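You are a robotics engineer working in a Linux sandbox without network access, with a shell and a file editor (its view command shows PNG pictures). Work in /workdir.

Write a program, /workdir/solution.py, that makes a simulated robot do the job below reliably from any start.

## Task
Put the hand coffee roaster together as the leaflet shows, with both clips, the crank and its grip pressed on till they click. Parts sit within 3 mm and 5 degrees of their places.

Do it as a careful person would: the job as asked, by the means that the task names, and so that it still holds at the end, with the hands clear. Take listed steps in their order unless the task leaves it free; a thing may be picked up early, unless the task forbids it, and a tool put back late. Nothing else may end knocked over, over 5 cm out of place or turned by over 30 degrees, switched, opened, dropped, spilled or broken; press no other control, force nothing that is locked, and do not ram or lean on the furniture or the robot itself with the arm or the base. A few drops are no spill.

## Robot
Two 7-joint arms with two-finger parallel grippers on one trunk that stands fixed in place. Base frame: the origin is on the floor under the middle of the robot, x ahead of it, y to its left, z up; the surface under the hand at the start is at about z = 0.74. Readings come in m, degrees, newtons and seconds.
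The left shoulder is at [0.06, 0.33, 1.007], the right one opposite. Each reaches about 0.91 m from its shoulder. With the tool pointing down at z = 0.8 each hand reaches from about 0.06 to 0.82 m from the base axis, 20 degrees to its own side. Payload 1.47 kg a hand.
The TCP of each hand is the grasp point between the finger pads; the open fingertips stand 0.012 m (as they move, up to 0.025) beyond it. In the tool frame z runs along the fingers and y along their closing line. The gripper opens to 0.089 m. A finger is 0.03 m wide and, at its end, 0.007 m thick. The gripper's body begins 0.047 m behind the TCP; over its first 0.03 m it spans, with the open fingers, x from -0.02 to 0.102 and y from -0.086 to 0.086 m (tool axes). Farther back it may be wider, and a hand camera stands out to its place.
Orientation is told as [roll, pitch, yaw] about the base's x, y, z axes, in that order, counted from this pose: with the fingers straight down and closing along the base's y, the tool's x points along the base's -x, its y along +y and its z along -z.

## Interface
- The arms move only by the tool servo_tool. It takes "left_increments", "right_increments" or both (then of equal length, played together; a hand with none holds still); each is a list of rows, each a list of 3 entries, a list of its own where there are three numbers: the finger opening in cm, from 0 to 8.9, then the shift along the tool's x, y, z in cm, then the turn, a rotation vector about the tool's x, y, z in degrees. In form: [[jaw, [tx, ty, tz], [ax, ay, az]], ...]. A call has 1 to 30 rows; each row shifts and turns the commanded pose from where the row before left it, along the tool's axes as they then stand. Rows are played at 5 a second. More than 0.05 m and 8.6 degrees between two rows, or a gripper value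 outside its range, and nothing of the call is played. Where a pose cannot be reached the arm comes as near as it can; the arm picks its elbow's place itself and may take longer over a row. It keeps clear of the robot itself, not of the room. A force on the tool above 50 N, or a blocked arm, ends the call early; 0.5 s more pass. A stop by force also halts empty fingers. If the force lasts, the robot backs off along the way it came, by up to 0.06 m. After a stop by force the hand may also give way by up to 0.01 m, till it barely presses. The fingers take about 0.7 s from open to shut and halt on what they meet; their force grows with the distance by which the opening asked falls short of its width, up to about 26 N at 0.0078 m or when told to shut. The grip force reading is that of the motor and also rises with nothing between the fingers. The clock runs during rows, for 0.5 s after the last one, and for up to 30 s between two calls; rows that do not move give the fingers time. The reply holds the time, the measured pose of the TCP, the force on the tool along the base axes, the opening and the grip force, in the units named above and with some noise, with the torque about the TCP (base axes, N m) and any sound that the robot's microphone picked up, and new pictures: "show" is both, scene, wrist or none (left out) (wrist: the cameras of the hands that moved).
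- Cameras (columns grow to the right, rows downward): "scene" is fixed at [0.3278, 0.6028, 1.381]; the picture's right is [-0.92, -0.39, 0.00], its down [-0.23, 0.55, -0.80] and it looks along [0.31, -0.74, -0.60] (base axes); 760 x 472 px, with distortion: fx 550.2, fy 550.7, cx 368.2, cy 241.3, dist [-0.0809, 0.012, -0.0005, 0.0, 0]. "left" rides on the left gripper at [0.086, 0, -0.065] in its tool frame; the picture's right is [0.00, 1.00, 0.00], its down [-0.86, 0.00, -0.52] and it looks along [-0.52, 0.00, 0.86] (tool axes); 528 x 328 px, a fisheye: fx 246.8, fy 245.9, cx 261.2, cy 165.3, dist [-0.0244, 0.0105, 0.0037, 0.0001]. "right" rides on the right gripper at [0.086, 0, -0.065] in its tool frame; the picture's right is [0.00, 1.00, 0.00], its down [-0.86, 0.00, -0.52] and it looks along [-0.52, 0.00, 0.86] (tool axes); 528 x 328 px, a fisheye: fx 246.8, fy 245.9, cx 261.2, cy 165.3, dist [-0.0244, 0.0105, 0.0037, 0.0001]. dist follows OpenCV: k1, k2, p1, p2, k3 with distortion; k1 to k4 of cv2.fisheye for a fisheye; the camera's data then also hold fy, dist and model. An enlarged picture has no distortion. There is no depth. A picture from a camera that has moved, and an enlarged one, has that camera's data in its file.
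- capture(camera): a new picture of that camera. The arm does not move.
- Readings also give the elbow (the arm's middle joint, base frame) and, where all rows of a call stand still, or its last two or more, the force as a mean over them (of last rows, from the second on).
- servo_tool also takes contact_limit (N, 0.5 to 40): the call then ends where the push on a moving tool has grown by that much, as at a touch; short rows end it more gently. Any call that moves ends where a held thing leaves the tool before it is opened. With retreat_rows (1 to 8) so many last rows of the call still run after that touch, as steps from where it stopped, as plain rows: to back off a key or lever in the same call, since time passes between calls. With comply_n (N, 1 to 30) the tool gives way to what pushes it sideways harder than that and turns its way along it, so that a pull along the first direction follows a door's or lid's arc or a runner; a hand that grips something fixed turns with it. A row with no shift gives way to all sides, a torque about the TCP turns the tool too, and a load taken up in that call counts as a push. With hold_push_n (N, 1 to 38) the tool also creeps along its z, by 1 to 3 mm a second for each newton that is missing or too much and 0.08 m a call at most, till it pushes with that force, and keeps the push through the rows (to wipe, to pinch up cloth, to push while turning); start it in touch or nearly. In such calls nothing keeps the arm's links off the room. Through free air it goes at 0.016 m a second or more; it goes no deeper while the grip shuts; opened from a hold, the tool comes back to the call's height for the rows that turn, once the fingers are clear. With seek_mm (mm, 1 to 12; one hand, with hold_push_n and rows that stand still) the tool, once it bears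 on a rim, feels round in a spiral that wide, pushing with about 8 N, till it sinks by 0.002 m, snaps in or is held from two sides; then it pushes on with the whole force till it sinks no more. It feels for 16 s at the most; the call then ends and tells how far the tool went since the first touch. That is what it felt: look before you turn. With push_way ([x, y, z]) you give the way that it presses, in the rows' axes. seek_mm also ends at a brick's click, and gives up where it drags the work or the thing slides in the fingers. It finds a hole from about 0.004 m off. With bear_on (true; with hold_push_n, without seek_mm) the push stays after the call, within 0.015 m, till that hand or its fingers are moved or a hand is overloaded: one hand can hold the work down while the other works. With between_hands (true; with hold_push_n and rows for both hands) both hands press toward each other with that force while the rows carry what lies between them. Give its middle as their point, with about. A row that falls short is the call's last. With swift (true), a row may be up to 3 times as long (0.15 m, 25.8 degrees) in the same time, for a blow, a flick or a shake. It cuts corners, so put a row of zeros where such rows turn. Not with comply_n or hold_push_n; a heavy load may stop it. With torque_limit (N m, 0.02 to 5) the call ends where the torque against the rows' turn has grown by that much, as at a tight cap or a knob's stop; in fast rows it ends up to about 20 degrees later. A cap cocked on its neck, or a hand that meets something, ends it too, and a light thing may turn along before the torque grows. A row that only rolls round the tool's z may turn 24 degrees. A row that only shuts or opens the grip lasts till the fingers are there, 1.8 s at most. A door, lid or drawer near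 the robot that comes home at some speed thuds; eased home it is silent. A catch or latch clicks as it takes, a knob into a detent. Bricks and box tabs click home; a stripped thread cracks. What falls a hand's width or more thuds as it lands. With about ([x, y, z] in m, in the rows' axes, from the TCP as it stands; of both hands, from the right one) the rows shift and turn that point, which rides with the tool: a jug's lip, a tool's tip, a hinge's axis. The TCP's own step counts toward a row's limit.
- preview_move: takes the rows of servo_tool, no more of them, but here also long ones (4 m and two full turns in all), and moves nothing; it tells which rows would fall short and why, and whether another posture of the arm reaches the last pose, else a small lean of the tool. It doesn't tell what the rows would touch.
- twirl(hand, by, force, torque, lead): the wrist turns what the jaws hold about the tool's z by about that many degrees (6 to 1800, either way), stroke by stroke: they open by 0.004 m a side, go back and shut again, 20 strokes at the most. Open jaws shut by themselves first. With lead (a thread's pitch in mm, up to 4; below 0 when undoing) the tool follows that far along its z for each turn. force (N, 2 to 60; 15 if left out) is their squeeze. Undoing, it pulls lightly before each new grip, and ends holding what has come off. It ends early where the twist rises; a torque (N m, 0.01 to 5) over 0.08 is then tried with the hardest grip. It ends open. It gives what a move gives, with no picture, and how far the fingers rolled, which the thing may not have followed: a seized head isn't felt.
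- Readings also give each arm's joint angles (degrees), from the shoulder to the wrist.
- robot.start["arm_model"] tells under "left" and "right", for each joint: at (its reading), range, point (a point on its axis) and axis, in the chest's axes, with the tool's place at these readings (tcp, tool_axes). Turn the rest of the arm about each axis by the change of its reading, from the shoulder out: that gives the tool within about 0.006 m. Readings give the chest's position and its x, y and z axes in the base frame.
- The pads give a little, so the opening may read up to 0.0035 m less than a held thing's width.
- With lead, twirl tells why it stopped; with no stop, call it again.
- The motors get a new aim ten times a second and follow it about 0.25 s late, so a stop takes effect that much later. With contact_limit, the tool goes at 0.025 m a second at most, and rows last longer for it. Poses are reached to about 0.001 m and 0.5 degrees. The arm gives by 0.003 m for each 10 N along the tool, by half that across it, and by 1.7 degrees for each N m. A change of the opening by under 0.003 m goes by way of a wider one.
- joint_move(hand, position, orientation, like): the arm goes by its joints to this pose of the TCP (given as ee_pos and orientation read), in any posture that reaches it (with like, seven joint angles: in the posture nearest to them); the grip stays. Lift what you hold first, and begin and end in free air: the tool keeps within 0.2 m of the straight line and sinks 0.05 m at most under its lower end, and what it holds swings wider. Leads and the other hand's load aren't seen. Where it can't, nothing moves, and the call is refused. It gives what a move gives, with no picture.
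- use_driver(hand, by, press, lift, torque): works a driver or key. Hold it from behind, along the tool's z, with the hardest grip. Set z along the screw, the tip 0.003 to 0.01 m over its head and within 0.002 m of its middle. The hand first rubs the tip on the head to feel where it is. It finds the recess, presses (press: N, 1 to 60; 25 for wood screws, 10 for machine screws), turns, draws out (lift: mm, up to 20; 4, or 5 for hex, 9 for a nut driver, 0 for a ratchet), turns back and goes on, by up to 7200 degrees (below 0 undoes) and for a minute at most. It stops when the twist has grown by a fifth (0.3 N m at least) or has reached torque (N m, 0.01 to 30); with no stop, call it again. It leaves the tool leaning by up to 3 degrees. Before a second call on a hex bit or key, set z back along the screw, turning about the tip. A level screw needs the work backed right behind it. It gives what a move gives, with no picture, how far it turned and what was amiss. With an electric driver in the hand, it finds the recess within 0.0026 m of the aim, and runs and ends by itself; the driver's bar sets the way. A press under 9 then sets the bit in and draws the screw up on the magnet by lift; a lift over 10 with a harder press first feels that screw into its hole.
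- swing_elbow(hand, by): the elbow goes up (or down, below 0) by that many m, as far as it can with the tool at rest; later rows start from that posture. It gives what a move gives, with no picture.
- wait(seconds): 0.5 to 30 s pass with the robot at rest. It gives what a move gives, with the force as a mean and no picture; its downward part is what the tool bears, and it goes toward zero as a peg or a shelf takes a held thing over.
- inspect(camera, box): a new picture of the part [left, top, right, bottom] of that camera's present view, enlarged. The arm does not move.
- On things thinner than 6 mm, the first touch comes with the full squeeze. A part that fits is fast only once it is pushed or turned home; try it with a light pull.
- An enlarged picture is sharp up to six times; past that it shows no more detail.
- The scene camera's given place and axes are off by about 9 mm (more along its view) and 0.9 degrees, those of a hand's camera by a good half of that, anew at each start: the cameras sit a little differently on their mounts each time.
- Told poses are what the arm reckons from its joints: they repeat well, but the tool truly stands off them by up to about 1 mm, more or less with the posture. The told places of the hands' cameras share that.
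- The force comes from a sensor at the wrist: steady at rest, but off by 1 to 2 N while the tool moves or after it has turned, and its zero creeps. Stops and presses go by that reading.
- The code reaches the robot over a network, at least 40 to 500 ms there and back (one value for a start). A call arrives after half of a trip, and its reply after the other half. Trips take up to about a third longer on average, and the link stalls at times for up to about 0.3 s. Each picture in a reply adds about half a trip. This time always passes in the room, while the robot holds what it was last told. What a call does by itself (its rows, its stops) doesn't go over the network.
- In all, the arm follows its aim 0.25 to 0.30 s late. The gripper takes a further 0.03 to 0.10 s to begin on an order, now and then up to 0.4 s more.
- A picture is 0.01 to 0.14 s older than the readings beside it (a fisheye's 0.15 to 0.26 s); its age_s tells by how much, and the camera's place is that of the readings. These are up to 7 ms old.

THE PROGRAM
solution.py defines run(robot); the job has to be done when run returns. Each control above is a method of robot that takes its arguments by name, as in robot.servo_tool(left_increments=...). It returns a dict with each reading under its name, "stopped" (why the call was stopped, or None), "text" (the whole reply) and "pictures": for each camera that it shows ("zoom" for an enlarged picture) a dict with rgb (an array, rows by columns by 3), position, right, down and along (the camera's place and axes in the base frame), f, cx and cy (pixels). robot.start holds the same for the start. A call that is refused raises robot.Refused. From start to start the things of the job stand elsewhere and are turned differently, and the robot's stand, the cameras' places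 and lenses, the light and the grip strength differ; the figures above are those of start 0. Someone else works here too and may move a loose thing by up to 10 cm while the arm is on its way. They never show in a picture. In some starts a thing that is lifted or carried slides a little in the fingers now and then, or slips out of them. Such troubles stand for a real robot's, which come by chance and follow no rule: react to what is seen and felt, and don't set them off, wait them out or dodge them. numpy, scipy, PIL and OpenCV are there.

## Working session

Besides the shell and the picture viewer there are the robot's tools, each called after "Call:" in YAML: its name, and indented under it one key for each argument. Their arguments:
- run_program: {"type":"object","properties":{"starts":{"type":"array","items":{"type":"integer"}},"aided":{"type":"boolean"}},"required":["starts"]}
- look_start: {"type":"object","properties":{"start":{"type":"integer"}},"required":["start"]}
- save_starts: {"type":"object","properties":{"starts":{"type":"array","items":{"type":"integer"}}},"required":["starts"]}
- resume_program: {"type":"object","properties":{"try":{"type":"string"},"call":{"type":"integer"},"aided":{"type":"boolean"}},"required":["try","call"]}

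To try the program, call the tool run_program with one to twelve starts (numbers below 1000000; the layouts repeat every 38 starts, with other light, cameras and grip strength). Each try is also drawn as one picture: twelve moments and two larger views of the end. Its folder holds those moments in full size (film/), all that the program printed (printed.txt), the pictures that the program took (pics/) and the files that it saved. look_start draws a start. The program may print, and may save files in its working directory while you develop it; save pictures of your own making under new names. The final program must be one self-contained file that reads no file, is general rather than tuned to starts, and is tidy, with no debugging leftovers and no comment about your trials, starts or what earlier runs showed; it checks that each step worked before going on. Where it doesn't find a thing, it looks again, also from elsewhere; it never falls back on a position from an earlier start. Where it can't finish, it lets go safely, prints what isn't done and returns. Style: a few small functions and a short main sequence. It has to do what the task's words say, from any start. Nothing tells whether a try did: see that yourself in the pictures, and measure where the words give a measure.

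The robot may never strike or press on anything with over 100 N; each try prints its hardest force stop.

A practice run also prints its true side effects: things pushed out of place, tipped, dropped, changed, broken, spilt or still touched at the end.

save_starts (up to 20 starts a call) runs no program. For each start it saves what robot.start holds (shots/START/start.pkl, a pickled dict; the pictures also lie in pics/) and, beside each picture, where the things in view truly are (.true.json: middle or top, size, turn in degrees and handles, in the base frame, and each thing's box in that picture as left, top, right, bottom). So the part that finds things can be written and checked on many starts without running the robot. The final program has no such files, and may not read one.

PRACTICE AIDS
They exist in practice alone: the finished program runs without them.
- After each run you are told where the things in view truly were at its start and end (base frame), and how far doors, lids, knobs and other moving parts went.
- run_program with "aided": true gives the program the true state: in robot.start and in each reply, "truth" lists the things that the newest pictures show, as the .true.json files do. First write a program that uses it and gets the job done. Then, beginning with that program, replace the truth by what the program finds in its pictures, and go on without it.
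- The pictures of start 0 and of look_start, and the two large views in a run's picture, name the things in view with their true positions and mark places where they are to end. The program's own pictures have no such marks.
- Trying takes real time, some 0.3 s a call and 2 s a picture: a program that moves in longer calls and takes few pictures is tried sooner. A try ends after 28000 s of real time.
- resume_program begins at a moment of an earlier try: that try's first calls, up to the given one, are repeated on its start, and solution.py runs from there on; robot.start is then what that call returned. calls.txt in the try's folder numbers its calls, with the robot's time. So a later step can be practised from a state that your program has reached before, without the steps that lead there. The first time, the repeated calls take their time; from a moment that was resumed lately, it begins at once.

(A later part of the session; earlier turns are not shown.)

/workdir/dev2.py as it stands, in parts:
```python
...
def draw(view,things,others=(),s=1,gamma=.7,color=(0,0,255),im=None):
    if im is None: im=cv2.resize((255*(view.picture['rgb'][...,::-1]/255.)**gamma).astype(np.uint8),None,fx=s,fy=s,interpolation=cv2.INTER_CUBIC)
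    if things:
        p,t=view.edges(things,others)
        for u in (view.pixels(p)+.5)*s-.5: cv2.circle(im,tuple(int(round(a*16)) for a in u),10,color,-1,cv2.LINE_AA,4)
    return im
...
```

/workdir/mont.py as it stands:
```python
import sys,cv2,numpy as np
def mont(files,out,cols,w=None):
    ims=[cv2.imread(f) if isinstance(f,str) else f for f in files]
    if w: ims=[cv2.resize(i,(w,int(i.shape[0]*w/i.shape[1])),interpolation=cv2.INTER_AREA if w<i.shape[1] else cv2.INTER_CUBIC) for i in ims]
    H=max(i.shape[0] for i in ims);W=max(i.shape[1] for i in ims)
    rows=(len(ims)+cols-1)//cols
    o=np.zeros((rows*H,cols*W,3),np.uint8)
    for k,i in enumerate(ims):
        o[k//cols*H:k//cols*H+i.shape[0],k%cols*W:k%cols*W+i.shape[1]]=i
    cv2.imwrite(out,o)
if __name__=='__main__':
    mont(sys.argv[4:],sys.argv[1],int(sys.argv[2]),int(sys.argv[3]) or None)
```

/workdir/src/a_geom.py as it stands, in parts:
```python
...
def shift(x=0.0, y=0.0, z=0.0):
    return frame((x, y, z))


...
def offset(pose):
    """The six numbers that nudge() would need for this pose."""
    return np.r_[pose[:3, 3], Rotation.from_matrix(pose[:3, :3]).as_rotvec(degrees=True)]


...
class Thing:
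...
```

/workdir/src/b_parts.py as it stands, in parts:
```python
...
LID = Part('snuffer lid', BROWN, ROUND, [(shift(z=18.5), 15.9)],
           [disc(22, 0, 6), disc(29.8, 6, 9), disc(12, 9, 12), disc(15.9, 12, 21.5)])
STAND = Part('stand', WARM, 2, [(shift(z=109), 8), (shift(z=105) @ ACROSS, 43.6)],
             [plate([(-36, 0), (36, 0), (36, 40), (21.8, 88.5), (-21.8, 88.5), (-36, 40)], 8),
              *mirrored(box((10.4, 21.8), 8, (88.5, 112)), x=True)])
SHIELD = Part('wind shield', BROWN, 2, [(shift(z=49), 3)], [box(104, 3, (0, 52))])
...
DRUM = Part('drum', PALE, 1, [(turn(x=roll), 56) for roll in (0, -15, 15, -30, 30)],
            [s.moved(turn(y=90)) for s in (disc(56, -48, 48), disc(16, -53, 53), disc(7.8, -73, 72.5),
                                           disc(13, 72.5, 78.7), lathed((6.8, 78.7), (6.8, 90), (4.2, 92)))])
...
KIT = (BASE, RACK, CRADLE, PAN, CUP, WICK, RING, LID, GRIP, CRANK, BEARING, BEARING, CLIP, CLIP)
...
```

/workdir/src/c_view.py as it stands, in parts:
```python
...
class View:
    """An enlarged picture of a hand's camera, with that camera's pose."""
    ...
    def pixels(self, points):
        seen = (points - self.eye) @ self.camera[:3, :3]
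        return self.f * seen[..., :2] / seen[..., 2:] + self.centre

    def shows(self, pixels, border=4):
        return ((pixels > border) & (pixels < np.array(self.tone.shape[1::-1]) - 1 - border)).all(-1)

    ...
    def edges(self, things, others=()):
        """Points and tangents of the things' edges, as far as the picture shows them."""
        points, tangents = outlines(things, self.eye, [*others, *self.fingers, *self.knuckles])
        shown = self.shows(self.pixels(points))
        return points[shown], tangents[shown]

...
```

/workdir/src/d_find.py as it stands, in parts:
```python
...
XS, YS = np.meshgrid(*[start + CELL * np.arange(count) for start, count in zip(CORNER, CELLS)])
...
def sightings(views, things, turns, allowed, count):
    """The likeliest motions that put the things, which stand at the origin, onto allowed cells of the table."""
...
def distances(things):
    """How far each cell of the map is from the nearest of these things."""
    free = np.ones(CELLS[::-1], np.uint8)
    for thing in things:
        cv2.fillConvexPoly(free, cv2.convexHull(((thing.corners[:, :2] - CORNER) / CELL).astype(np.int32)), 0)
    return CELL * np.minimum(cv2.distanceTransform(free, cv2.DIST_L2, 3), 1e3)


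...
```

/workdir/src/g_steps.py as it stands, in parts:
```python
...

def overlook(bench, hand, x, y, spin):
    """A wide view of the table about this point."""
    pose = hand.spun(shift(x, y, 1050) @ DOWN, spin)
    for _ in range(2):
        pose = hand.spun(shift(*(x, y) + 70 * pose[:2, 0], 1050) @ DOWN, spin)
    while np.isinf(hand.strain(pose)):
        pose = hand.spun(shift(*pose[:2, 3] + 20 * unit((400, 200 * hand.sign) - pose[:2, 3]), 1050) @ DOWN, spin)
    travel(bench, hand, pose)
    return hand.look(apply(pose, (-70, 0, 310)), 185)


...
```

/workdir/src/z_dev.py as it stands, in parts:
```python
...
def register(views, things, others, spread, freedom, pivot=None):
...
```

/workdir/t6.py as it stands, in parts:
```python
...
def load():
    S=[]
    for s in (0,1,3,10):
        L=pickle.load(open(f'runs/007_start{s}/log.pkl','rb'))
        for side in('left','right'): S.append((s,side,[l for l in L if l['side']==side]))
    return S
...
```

View /workdir/v/a.png

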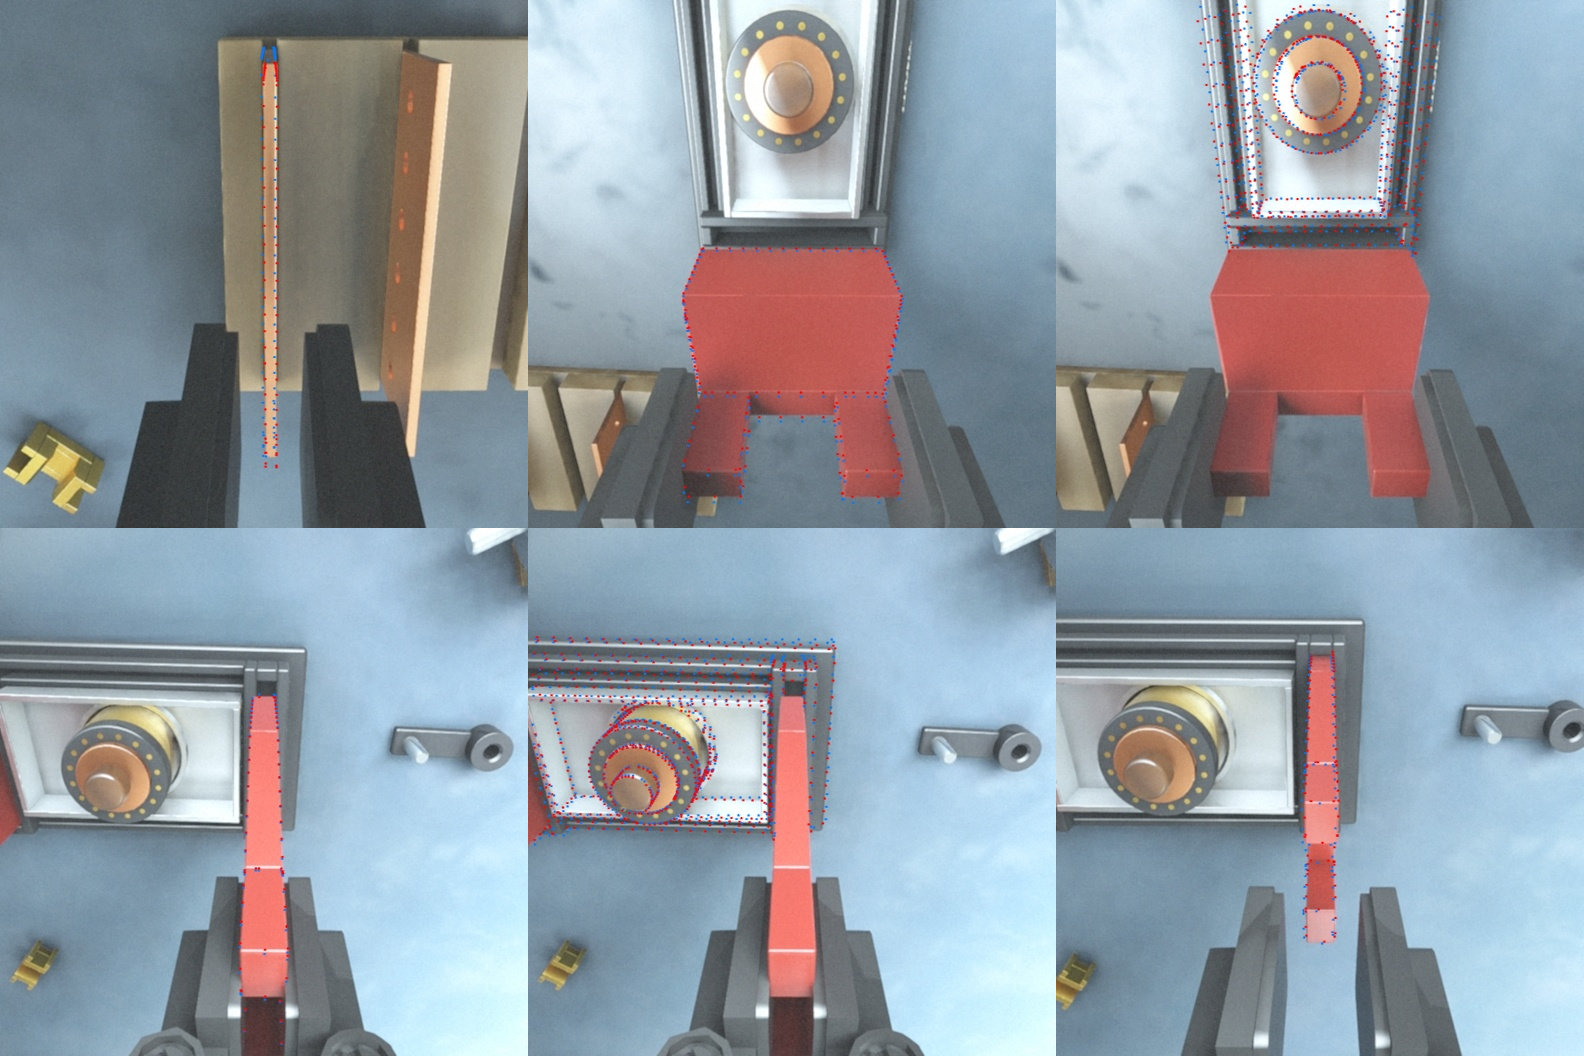

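View /workdir/runs/008_start3/film.png

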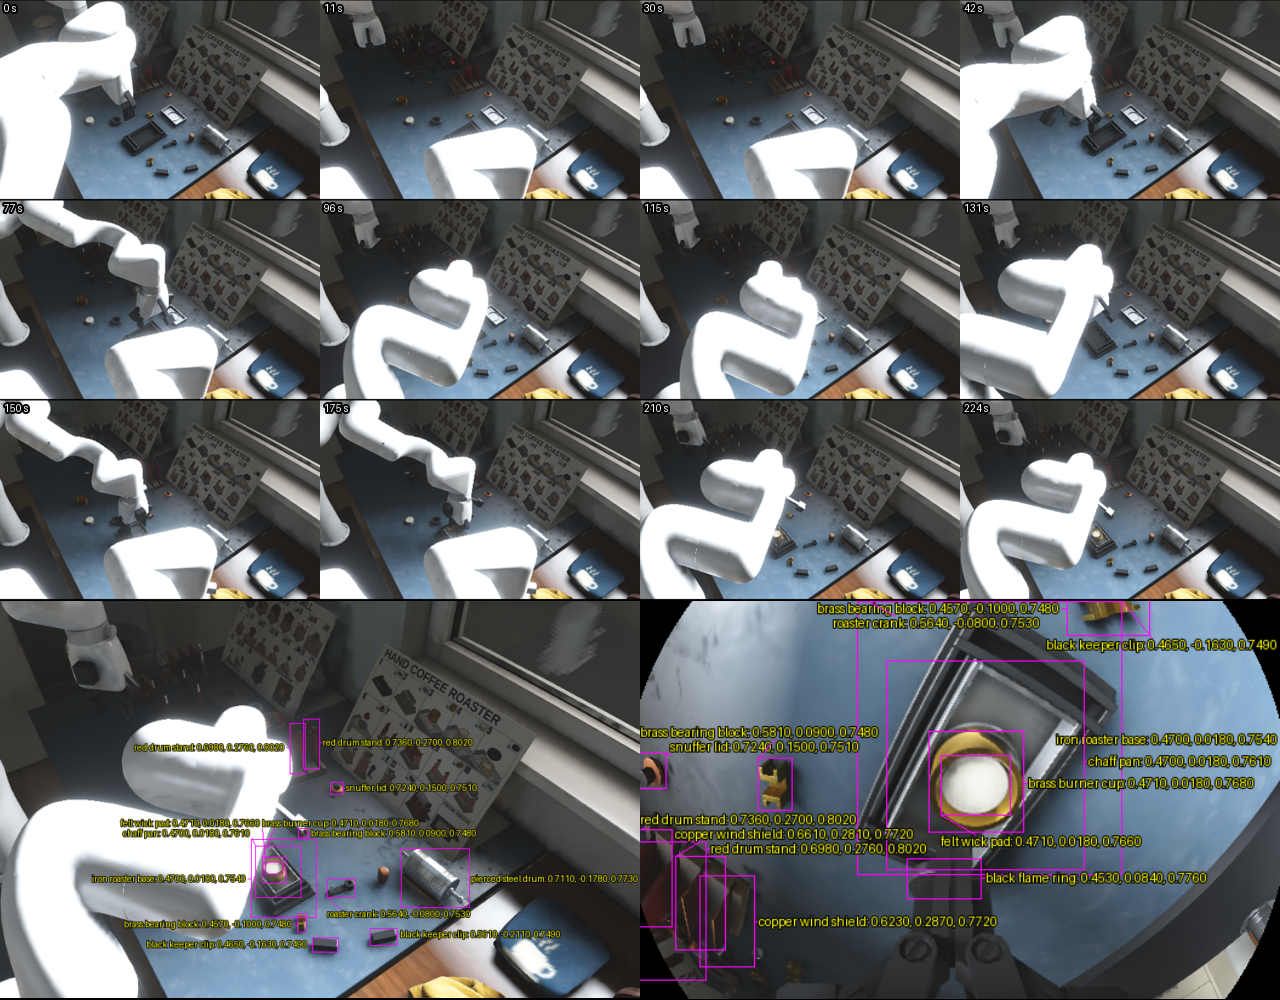

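```bash
cd /workdir; sed -n 119,126p runs/008_start11/calls.txt | cut -c1-400; ls runs/008_start11/pics | head -5; grep -v -e REG -e plan -e stock runs/008_start11/log.txt | sed -n 1,50p | sed 's/ joints allow.*//' | cut -c1-200; grep corr runs/008_start*/log.txt
```

```text
119 252.9 s servo_tool
120 253.1 s inspect
121 254.5 s servo_tool
122 256.4 s servo_tool
123 257.6 s servo_tool
124 259.4 s servo_tool
125 261.1 s servo_tool
126 266.7 s servo_tool
000_left.json
000_left.png
000_right.json
000_right.png
000_scene.json
[1 t=6 cpu=1] joint l 0 {'hand': 'left'} p [339.5 390.  999.7] [-0.1  0.  72.1] F [-0.2  0.3 -0.4] gap 88.8 0.1 q [ -10.  -38.   -2.  145.   -1.   73. -119.]  
[2 t=8 cpu=1] servo l 2  p [ 339.8  390.1 1000.2] [-0.1  0.  72.1] F [-0.2  0.2 -0.3] gap 40.0 0.1 q [ -10.  -38.   -2.  145.   -1.   74. -119.]  left
[4 t=10 cpu=1] servo l 2  p [ 339.8  390.1 1000.2] [-0.1  0.  72.1] F [-0.3  0.2 -0.3] gap 88.4 0.0 q [ -10.  -38.   -2.  145.   -1.   74. -119.]  left
[6 t=12 cpu=1] joint r 0 {'hand': 'right'} p [ 339.9 -390.7  999.8] [ -0.2   0.1 -72.3] F [0.5 0.4 0.1] gap 88.8 0.1 q [ -10.  -38.   -2.  144.   -1.   74. -119.]  
[7 t=14 cpu=1] servo r 2  p [ 340.1 -389.8  999.8] [ -0.3   0.1 -72.2] F [0.5 0.4 0.2] gap 39.6 0.1 q [ -10.  -38.   -2.  144.   -1.   74. -119.]  right
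[9 t=16 cpu=1] servo r 2  p [ 340.1 -389.8  999.8] [ -0.3   0.1 -72.2] F [0.5 0.5 0. ] gap 88.4 0.0 q [ -10.  -38.   -2.  144.   -1.   74. -119.]  right
[11 t=20 cpu=2] servo l 16  p [ 360.8  270.4 1049.1] [0.  0.1 8.8] F [ 0.   0.  -0.2] gap 88.4 0.1 q [  12.  -34.   -0.  134.   -0.   80. -160.]  left
[13 t=24 cpu=2] servo l 11  p [ 591.5  265.  1049.7] [ 0.1  0.  13.1] F [ 0.   0.  -0.1] gap 88.4 0.0 q [  10.   11.   -4.   90.    1.   79. -160.]  left
[15 t=27 cpu=2] servo l 9  p [ 589.8   85.6 1050.7] [ 0.1  0.1 -4.8] F [ 0.1 -0.1  0. ] gap 88.4 0.0 q [  20.   22.    6.   74.   -2.   84. -159.]  left
[17 t=30 cpu=2] servo l 11  p [ 363.6  101.2 1049.3] [ -0.2   0.  -17. ] F [ 0.2 -0.2 -0.2] gap 88.4 0.1 q [  25.  -20.   10.  123.    4.   76. -164.]  left
[19 t=35 cpu=2] servo l 21  p [ 340.1  389.7 1000.7] [-0.3  0.  71.7] F [-0.1  0.  -0.3] gap 88.4 0.1 q [  -7.  -39.   -4.  145.   -2.   73. -118.]  left
[20 t=39 cpu=2] servo r 16  p [ 360.4 -270.9 1050.5] [-0.2 -0.4 -8.5] F [ 0.1  0.5 -0.2] gap 88.4 0.2 q [  12.  -34.   -0.  134.   -1.   80. -160.]  right
[22 t=42 cpu=2] servo r 11  p [ 591.2 -264.8 1049.5] [  0.1   0.2 -13.1] F [ 0.1  0.2 -0.1] gap 88.4 0.0 q [  10.   11.   -4.   89.    1.   79. -160.]  right
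[24 t=45 cpu=2] servo r 9  p [ 590.5  -86.2 1050.3] [-0.1 -0.2  4.4] F [-0.3  0.3  0. ] gap 88.4 0.1 q [  21.   22.    6.   75.   -2.   83. -158.]  right
[26 t=49 cpu=2] servo r 11  p [ 363.6 -102.5 1050.2] [ 0.2 -0.2 17.2] F [-0.7  0.  -0.2] gap 88.4 0.2 q [  25.  -20.   10.  123.    4.   76. -164.]  right
[28 t=77 cpu=25] servo r 22  p [ 339.5 -389.5 1001. ] [  0.    0.  -71.8] F [ 0.5  0.8 -0.5] gap 88.4 0.1 q [  -7.  -38.   -4.  145.   -2.   74. -118.]  right
[29 t=80 cpu=25] servo l 15  p [520.   58.  898.5] [ 0.2  0.3 10.2] F [-0.1 -0.1  0. ] gap 88.4 0.1 q [  19.   17.   13.  108.   -4.   56. -136.]  left
[31 t=85 cpu=25] servo l 16  p [571.2  21.7 900.3] [-0.2  0.1 90.1] F [-0.3  0.2 -0.2] gap 88.4 0.0 q [ 29.  28.   2.  91.  -1.  61. -58.]  left
[33 t=89 cpu=25] servo l 17  p [617.5  47.8 899.6] [   0.1    0.  -179.9] F [-0.4  0.3 -0.3] gap 88.4 0.0 q [ 36.  34. -12.  82.   8.  65.  23.]  left
[35 t=94 cpu=25] servo l 17  p [565.3  69.1 900.3] [  0.    0.4 -90.2] F [-0.2  0.  -0.3] gap 88.4 0.1 q [ 52.  25. -29.  98.  14.  60. 108.]  left
[37 t=99 cpu=26] servo l 16  p [339.4 389.5 999.2] [ -0.2  -0.1 -50. ] F [-0.1  0.  -0.1] gap 88.4 0.0 q [ 29. -46. -32. 144. -22.  79. 141.]  left
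[38 t=103 cpu=26] servo r 17  p [520.9  24.9 898. ] [ -0.1   0.2 -10.2] F [-0.1  0.5 -0.2] gap 88.4 0.1 q [  24.   26.   17.   95.   -8.   60. -127.]  right
[40 t=107 cpu=26] servo r 16  p [568.   68.  900.7] [ -0.2   0.2 -89.9] F [ 0.5  1.4 -0.1] gap 88.4 0.1 q [ 36.  38.   4.  74.  -2.  68. -51.]  right
[42 t=112 cpu=26] servo r 15  p [619.5  32.5 900.3] [   0.1    0.2 -170.3] F [ 1.1  1.2 -0.2] gap 88.4 0.1 q [ 39.  44. -10.  65.   7.  72.  20.]  right
[44 t=116 cpu=27] servo r 18  p [557.6  17.7 899.8] [  0.   -0.1 100.2] F [ 0.5  1.4 -0.1] gap 88.4 0.1 q [ 56.  33. -27.  87.  16.  64. 105.]  right
[45 t=116 cpu=27]   corr [[-0.13, 4.59, 8.31, -0.21, 0.06, -0.23], [-5.55, 2.06, 10.21, 0.26, -0.09, -0.38]] base [570.2  44.8 740. ] -88.41323120125764
[45 t=116 cpu=27] ===== (0, 'chaff pan')
[46 t=122 cpu=28] servo r 18  p [ 339.4 -389.2 1002.2] [-0.2  0.2 53.1] F [ 0.6  1.5 -0.2] gap 88.4 0.0 q [ 32. -48. -33. 143. -24.  80. 140.]  right
[47 t=127 cpu=28] servo l 18  p [667.7  52.2 831.6] [  0.   -0.1 -89.2] F [-0.2  0.2 -0.2] gap 65.6 0.0 q [ 40.  51. -26.  69.  22.  65. 105.]  left
[49 t=128 cpu=28] servo l 2  p [670.5  52.2 798. ] [  0.   -0.1 -88.7] F [-0.1  0.1 -0.4] gap 65.6 0.0 q [ 40.  54. -25.  69.  23.  62. 105.]  left
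[50 t=130 cpu=28] servo l 6 {'contact_limit': 5} p [671.6  52.8 777.1] [  0.1  -0.1 -88.7] F [ 0.  -0.1  0.2] gap 65.6 0.0 q [ 40.  55. -24.  69.  23.  60. 104.]  left
[51 t=131 cpu=28] servo l 2  p [671.1  51.9 775.8] [  0.    0.2 -88.6] F [0.1 0.  0. ] gap 65.6 0.0 q [ 40.  56. -24.  69.  23.  60. 105.]  left
[52 t=133 cpu=28] servo l 2  p [670.7  52.  776. ] [  0.    0.2 -88.6] F [ 0.3 -0.4 -0.1] gap 58.0 28.4 q [ 40.  56. -24.  69.  23.  60. 105.]  left
[53 t=134 cpu=28] servo l 4  p [670.1  51.7 831.2] [  0.    0.2 -88.6] F [ 0.   0.  -1.6] gap 58.0 27.7 q [ 41.  52. -28.  67.  23.  66. 105.]  left
[54 t=136 cpu=28] servo l 7  p [570.6  44.6 829.6] [  0.    0.2 -88.6] F [-0.1 -0.1 -1.3] gap 58.0 27.6 q [ 54.  34. -30.  98.  20.  54. 108.]  left
[56 t=138 cpu=28] servo l 4  p [569.3  43.6 809.7] [ -0.1   0.2 -89. ] F [ 0.   0.  -1.3] gap 58.0 27.1 q [ 54.  36. -29.  98.  21.  51. 107.]  left
[57 t=142 cpu=28] servo l 12 {'contact_limit': 4} p [570.3  44.  786.5] [  0.1   0.5 -89. ] F [0.4 0.  0.2] gap 58.0 27.1 q [ 53.  39. -28.  99.  22.  48. 106.]  left
[58 t=143 cpu=28] servo l 2  p [570.2  44.  786.5] [  0.1   0.5 -89. ] F [ 0.1 -0.1  0. ] gap 66.4 0.0 q [ 53.  39. -28.  99.  22.  48. 106.]  left
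[59 t=145 cpu=28] servo l 5  p [570.2  44.  841.1] [  0.1   0.5 -89. ] F [0. 0. 0.] gap 66.4 0.1 q [ 54.  33. -30.  97.  19.  55. 108.]  left
[60 t=145 cpu=28] ===== (1, 'burner cup')
[61 t=150 cpu=30] servo l 10  p [458.9 227.9 828.7] [ -0.1   0.  -90.2] F [ 0.  -0.2  0. ] gap 52.4 0.1 q [ 54.   3. -40. 140.   3.  38. 102.]  left
[63 t=152 cpu=30] servo l 2  p [461.1 226.4 795.8] [ -0.1   0.  -89.8] F [0.2 0.  0. ] gap 52.4 0.1 q [ 53.  10. -38. 140.  11.  33.  97.]  left
[64 t=153 cpu=30] servo l 6 {'contact_limit': 5} p [460.6 226.2 775.1] [  0.    0.  -89.7] F [0.1 0.  0. ] gap 52.4 0.1 q [ 54.  14. -38. 140.  17.  30.  92.]  left
[65 t=154 cpu=30] servo l 2  p [460.5 226.3 773.9] [  0.    0.  -90.2] F [0.  0.2 0.1] gap 52.4 0.1 q [ 54.  14. -38. 140.  17.  30.  92.]  left
[66 t=156 cpu=30] servo l 2  p [460.5 226.3 774.1] [  0.    0.  -90.2] F [0.1 0.1 0.2] gap 44.0 27.7 q [ 54.  14. -38. 140.  17.  30.  92.]  left
[67 t=157 cpu=30] servo l 4  p [460.6 226.6 828.7] [  0.    0.  -90.2] F [ 0.1  0.1 -0.9] gap 44.0 27.3 q [ 57.   4. -43. 139.   4.  38. 101.]  left
[68 t=162 cpu=30] servo l 18  p [569.1  42.6 819.3] [  -0.1    0.1 -179.1] F [-0.2  0.1 -0.7] gap 44.0 27.8 q [ 46.  33. -19.  99.  13.  50.  22.]  left
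[70 t=164 cpu=31] servo l 4  p [569.3  45.  799.1] [   0.     0.5 -179.1] F [-0.1  0.1 -0.6] gap 44.0 28.5 q [ 45.  34. -18. 100.  14.  47.  22.]  left
[71 t=166 cpu=31] servo l 8 {'contact_limit': 4} p [570.6  45.2 788. ] [   0.1    0.1 -178.8] F [ 0.1 -0.2  0.1] gap 44.0 27.8 q [ 44.  36. -18. 100.  14.  46.  21.] STOP left
[72 t=168 cpu=31] servo l 2  p [570.6  45.2 788. ] [   0.1    0.2 -178.8] F [ 0.1 -0.1  0.1] gap 52.0 0.2 q [ 44.  36. -18. 100.  14.  46.  21.]  left
runs/008_start11/log.txt:[45 t=116 cpu=27]   corr [[-0.13, 4.59, 8.31, -0.21, 0.06, -0.23], [-5.55, 2.06, 10.21, 0.26, -0.09, -0.38]] base [570.2  44.8 740. ] -88.41323120125764
runs/008_start3/log.txt:[57 t=131 cpu=27]   corr [[-9.2, -0.32, 0.91, 0.1, 0.42, -0.2], [1.29, -0.92, 0.23, 0.26, -0.12, -0.33]] base [470.2  18.8 740. ] -89.93201714546255
runs/008_start9/log.txt:[45 t=117 cpu=29]   corr [[-2.08, -5.11, -5.93, -0.03, 0.07, 0.32], [1.11, -3.4, 1.2, -0.0, 0.52, -0.07]] base [537.2  39.1 740. ] -80.11731992553587
```

```bash
cd /workdir; cat >> dev2.py <<'E'
PARTS={p.name:p for p in (*KIT,STAND,SHIELD,DRUM)}
def load_views(run):
    out=[];f=open(f'/workdir/runs/{run}/views.pkl','rb')
    while True:
        try: d=pickle.load(f)
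        except EOFError: return out
        pic=dict(d['pic']);pic['rgb']=cv2.imdecode(pic['rgb'],1)
        v=View(pic,d['gap'],d['correction']);v.n,v.who,v.side,v.gap,v.grasp=d['n'],d['who'],d['side'],d['gap'],d['grasp']
        v.things=[Thing(PARTS[n],p) for n,p,_ in d['things']]
        for t,(_,_,h) in zip(v.things,d['things']): t.holder=None if h is None else v.things[h]
        v.held=None if d['held'] is None else v.things[d['held']]
        out.append(v)
def load_state(run,k=0):
    return pickle.load(open(sorted(glob.glob(f'/workdir/runs/{run}/state*.pkl'))[k],'rb'))
def grid(ims,n=3,path='/workdir/v/a.png'):
    ims=list(ims);ims+=[np.zeros_like(ims[0])]*(-len(ims)%n)
    cv2.imwrite(path,np.vstack([np.hstack(ims[k:k+n]) for k in range(0,len(ims),n)]))
E
cat > t15.py <<'E'
from dev2 import *
for run in ('008_start11','008_start9','008_start3'):
    V=load_views(run);B=load_state(run)['things'][0][1]
    for v in V:
        if v.who=='fit_part' and v.held:
            base=v.things[0];m=B@inv(base.pose)
            for t in v.things:
                if t is base or t.holder is base: t.pose=m@t.pose
            v.held.pose=v.tool@v.grasp
            res=[]
            for fr,sp in (((2,2,.7,0,0,1),(4,4,0,0,0,1.5)),((1,1,.3,0,0,.2),(1.5,1.5,0,0,0,0))):
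                mo,s=register([v],[base],v.things,sp,fr);res.append('%s %.2f'%(offset(inv(B)@mo@B)[[0,1,2,5]],s))
            print(run[-2:],v.n,v.side[0],v.held.shape.name[:6],*res)
E
export OMP_NUM_THREADS=1 OPENBLAS_NUM_THREADS=1; python3 t15.py
```

```text
11 55 l chaff  [ 1.15 -0.83 -0.09 -0.62] 0.51 [ 1.19 -0.41 -0.05 -0.03] 0.48
11 69 l burner [ 0.97 -0.36  0.31 -0.19] 0.76 [ 0.98 -0.39  0.19 -0.12] 0.76
11 84 r wick [ 0.2   0.4  -0.27 -0.11] 0.73 [ 0.23  0.4  -0.12 -0.05] 0.73
11 99 l flame  [ 0.68 -0.33  0.2  -0.21] 0.70 [ 0.7  -0.35  0.11 -0.12] 0.69
11 113 l snuffe [ 1.04 -0.24  0.35 -0.2 ] 0.69 [ 1.06 -0.27  0.17 -0.11] 0.68
11 127 l stand [ 0.38 -0.65  0.6  -0.18] 0.68 [ 0.23 -0.65  0.17 -0.06] 0.66
11 142 l stand [ 1.07 -1.89  0.02 -0.11] 0.62 [ 0.98 -0.35  0.15 -0.08] 0.74
t9 55 l chaff  [ 0.96  0.71  0.18 -0.47] 0.47 [ 1.02  1.05  0.03 -0.05] 0.47
t9 69 l burner [ 1.18  1.   -0.27 -0.35] 0.73 [ 1.18  1.03 -0.17 -0.18] 0.72
t9 84 l wick [ 1.22  0.21 -0.02 -0.51] 0.68 [ 1.25  0.5   0.11 -0.13] 0.69
t9 98 l flame  [1.26 0.06 0.48 0.04] 0.71 [1.21 0.08 0.16 0.03] 0.70
t3 67 l chaff  [ 0.9  -0.97  0.15 -0.13] 0.54 [ 0.88 -0.89  0.04 -0.  ] 0.55
t3 81 l burner [ 1.13 -1.28  0.57  0.41] 0.65 [ 1.15 -0.98  0.32  0.  ] 0.65
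t3 96 r wick [ 0.28 -0.07 -0.47 -0.07] 0.69 [ 0.3  -0.07 -0.13 -0.05] 0.67
```

```bash
cd /workdir; cat > t16.py <<'E'
from dev2 import *
V=[v for v in load_views('008_start9') if v.who=='overlook'];S=load_state('008_start9')
T=[Thing(PARTS[n],p) for n,p,_ in S['things']];oth=[t for t in T if t.shape is not LID]
allowed=(distances(oth)>6)&(XS<910)&(abs(YS)<420)
ims=[]
for g in list(sightings(V,[Thing(LID,np.eye(4))],24,allowed,6))+[shift(741,17,740)]:
    m,s=register(V,[Thing(LID,g)],oth,(3,3,0,0,0,0),(2,2,1,0,0,0));t=Thing(LID,m@g);print(t.middle,round(s,2),[ (i,len(v.edges([t],oth)[0])) for i,v in enumerate(V) if v.shows(v.pixels(t.corners)).any()])
    for v in V:
        u=v.pixels(t.middle)
        if v.shows(u,30):
            im=draw(v,[t],oth,s=3);c=(u*3).astype(int);ims.append(im[c[1]-90:c[1]+90,c[0]-90:c[0]+90])
grid(ims,8)
grid([draw(v,[]) for v in V],4,'/workdir/v/b.png')
E
export OMP_NUM_THREADS=1 OPENBLAS_NUM_THREADS=1; python3 t16.py
```

```text
[718.91 400.53 750.77] 0.43 [(1, 262)]
[723.55 412.27 750.88] 0.37 [(1, 265)]
[764.47 377.53 750.74] 0.34 [(1, 270)]
[726.05 384.18 750.64] 0.48 [(1, 264)]
[531.67 391.99 751.23] 0.44 [(0, 268), (1, 255)]
[ 528.56 -386.9   750.64] 0.22 [(4, 269), (5, 257)]
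[740.44  17.42 751.53] 0.68 [(2, 261), (6, 263)]
```

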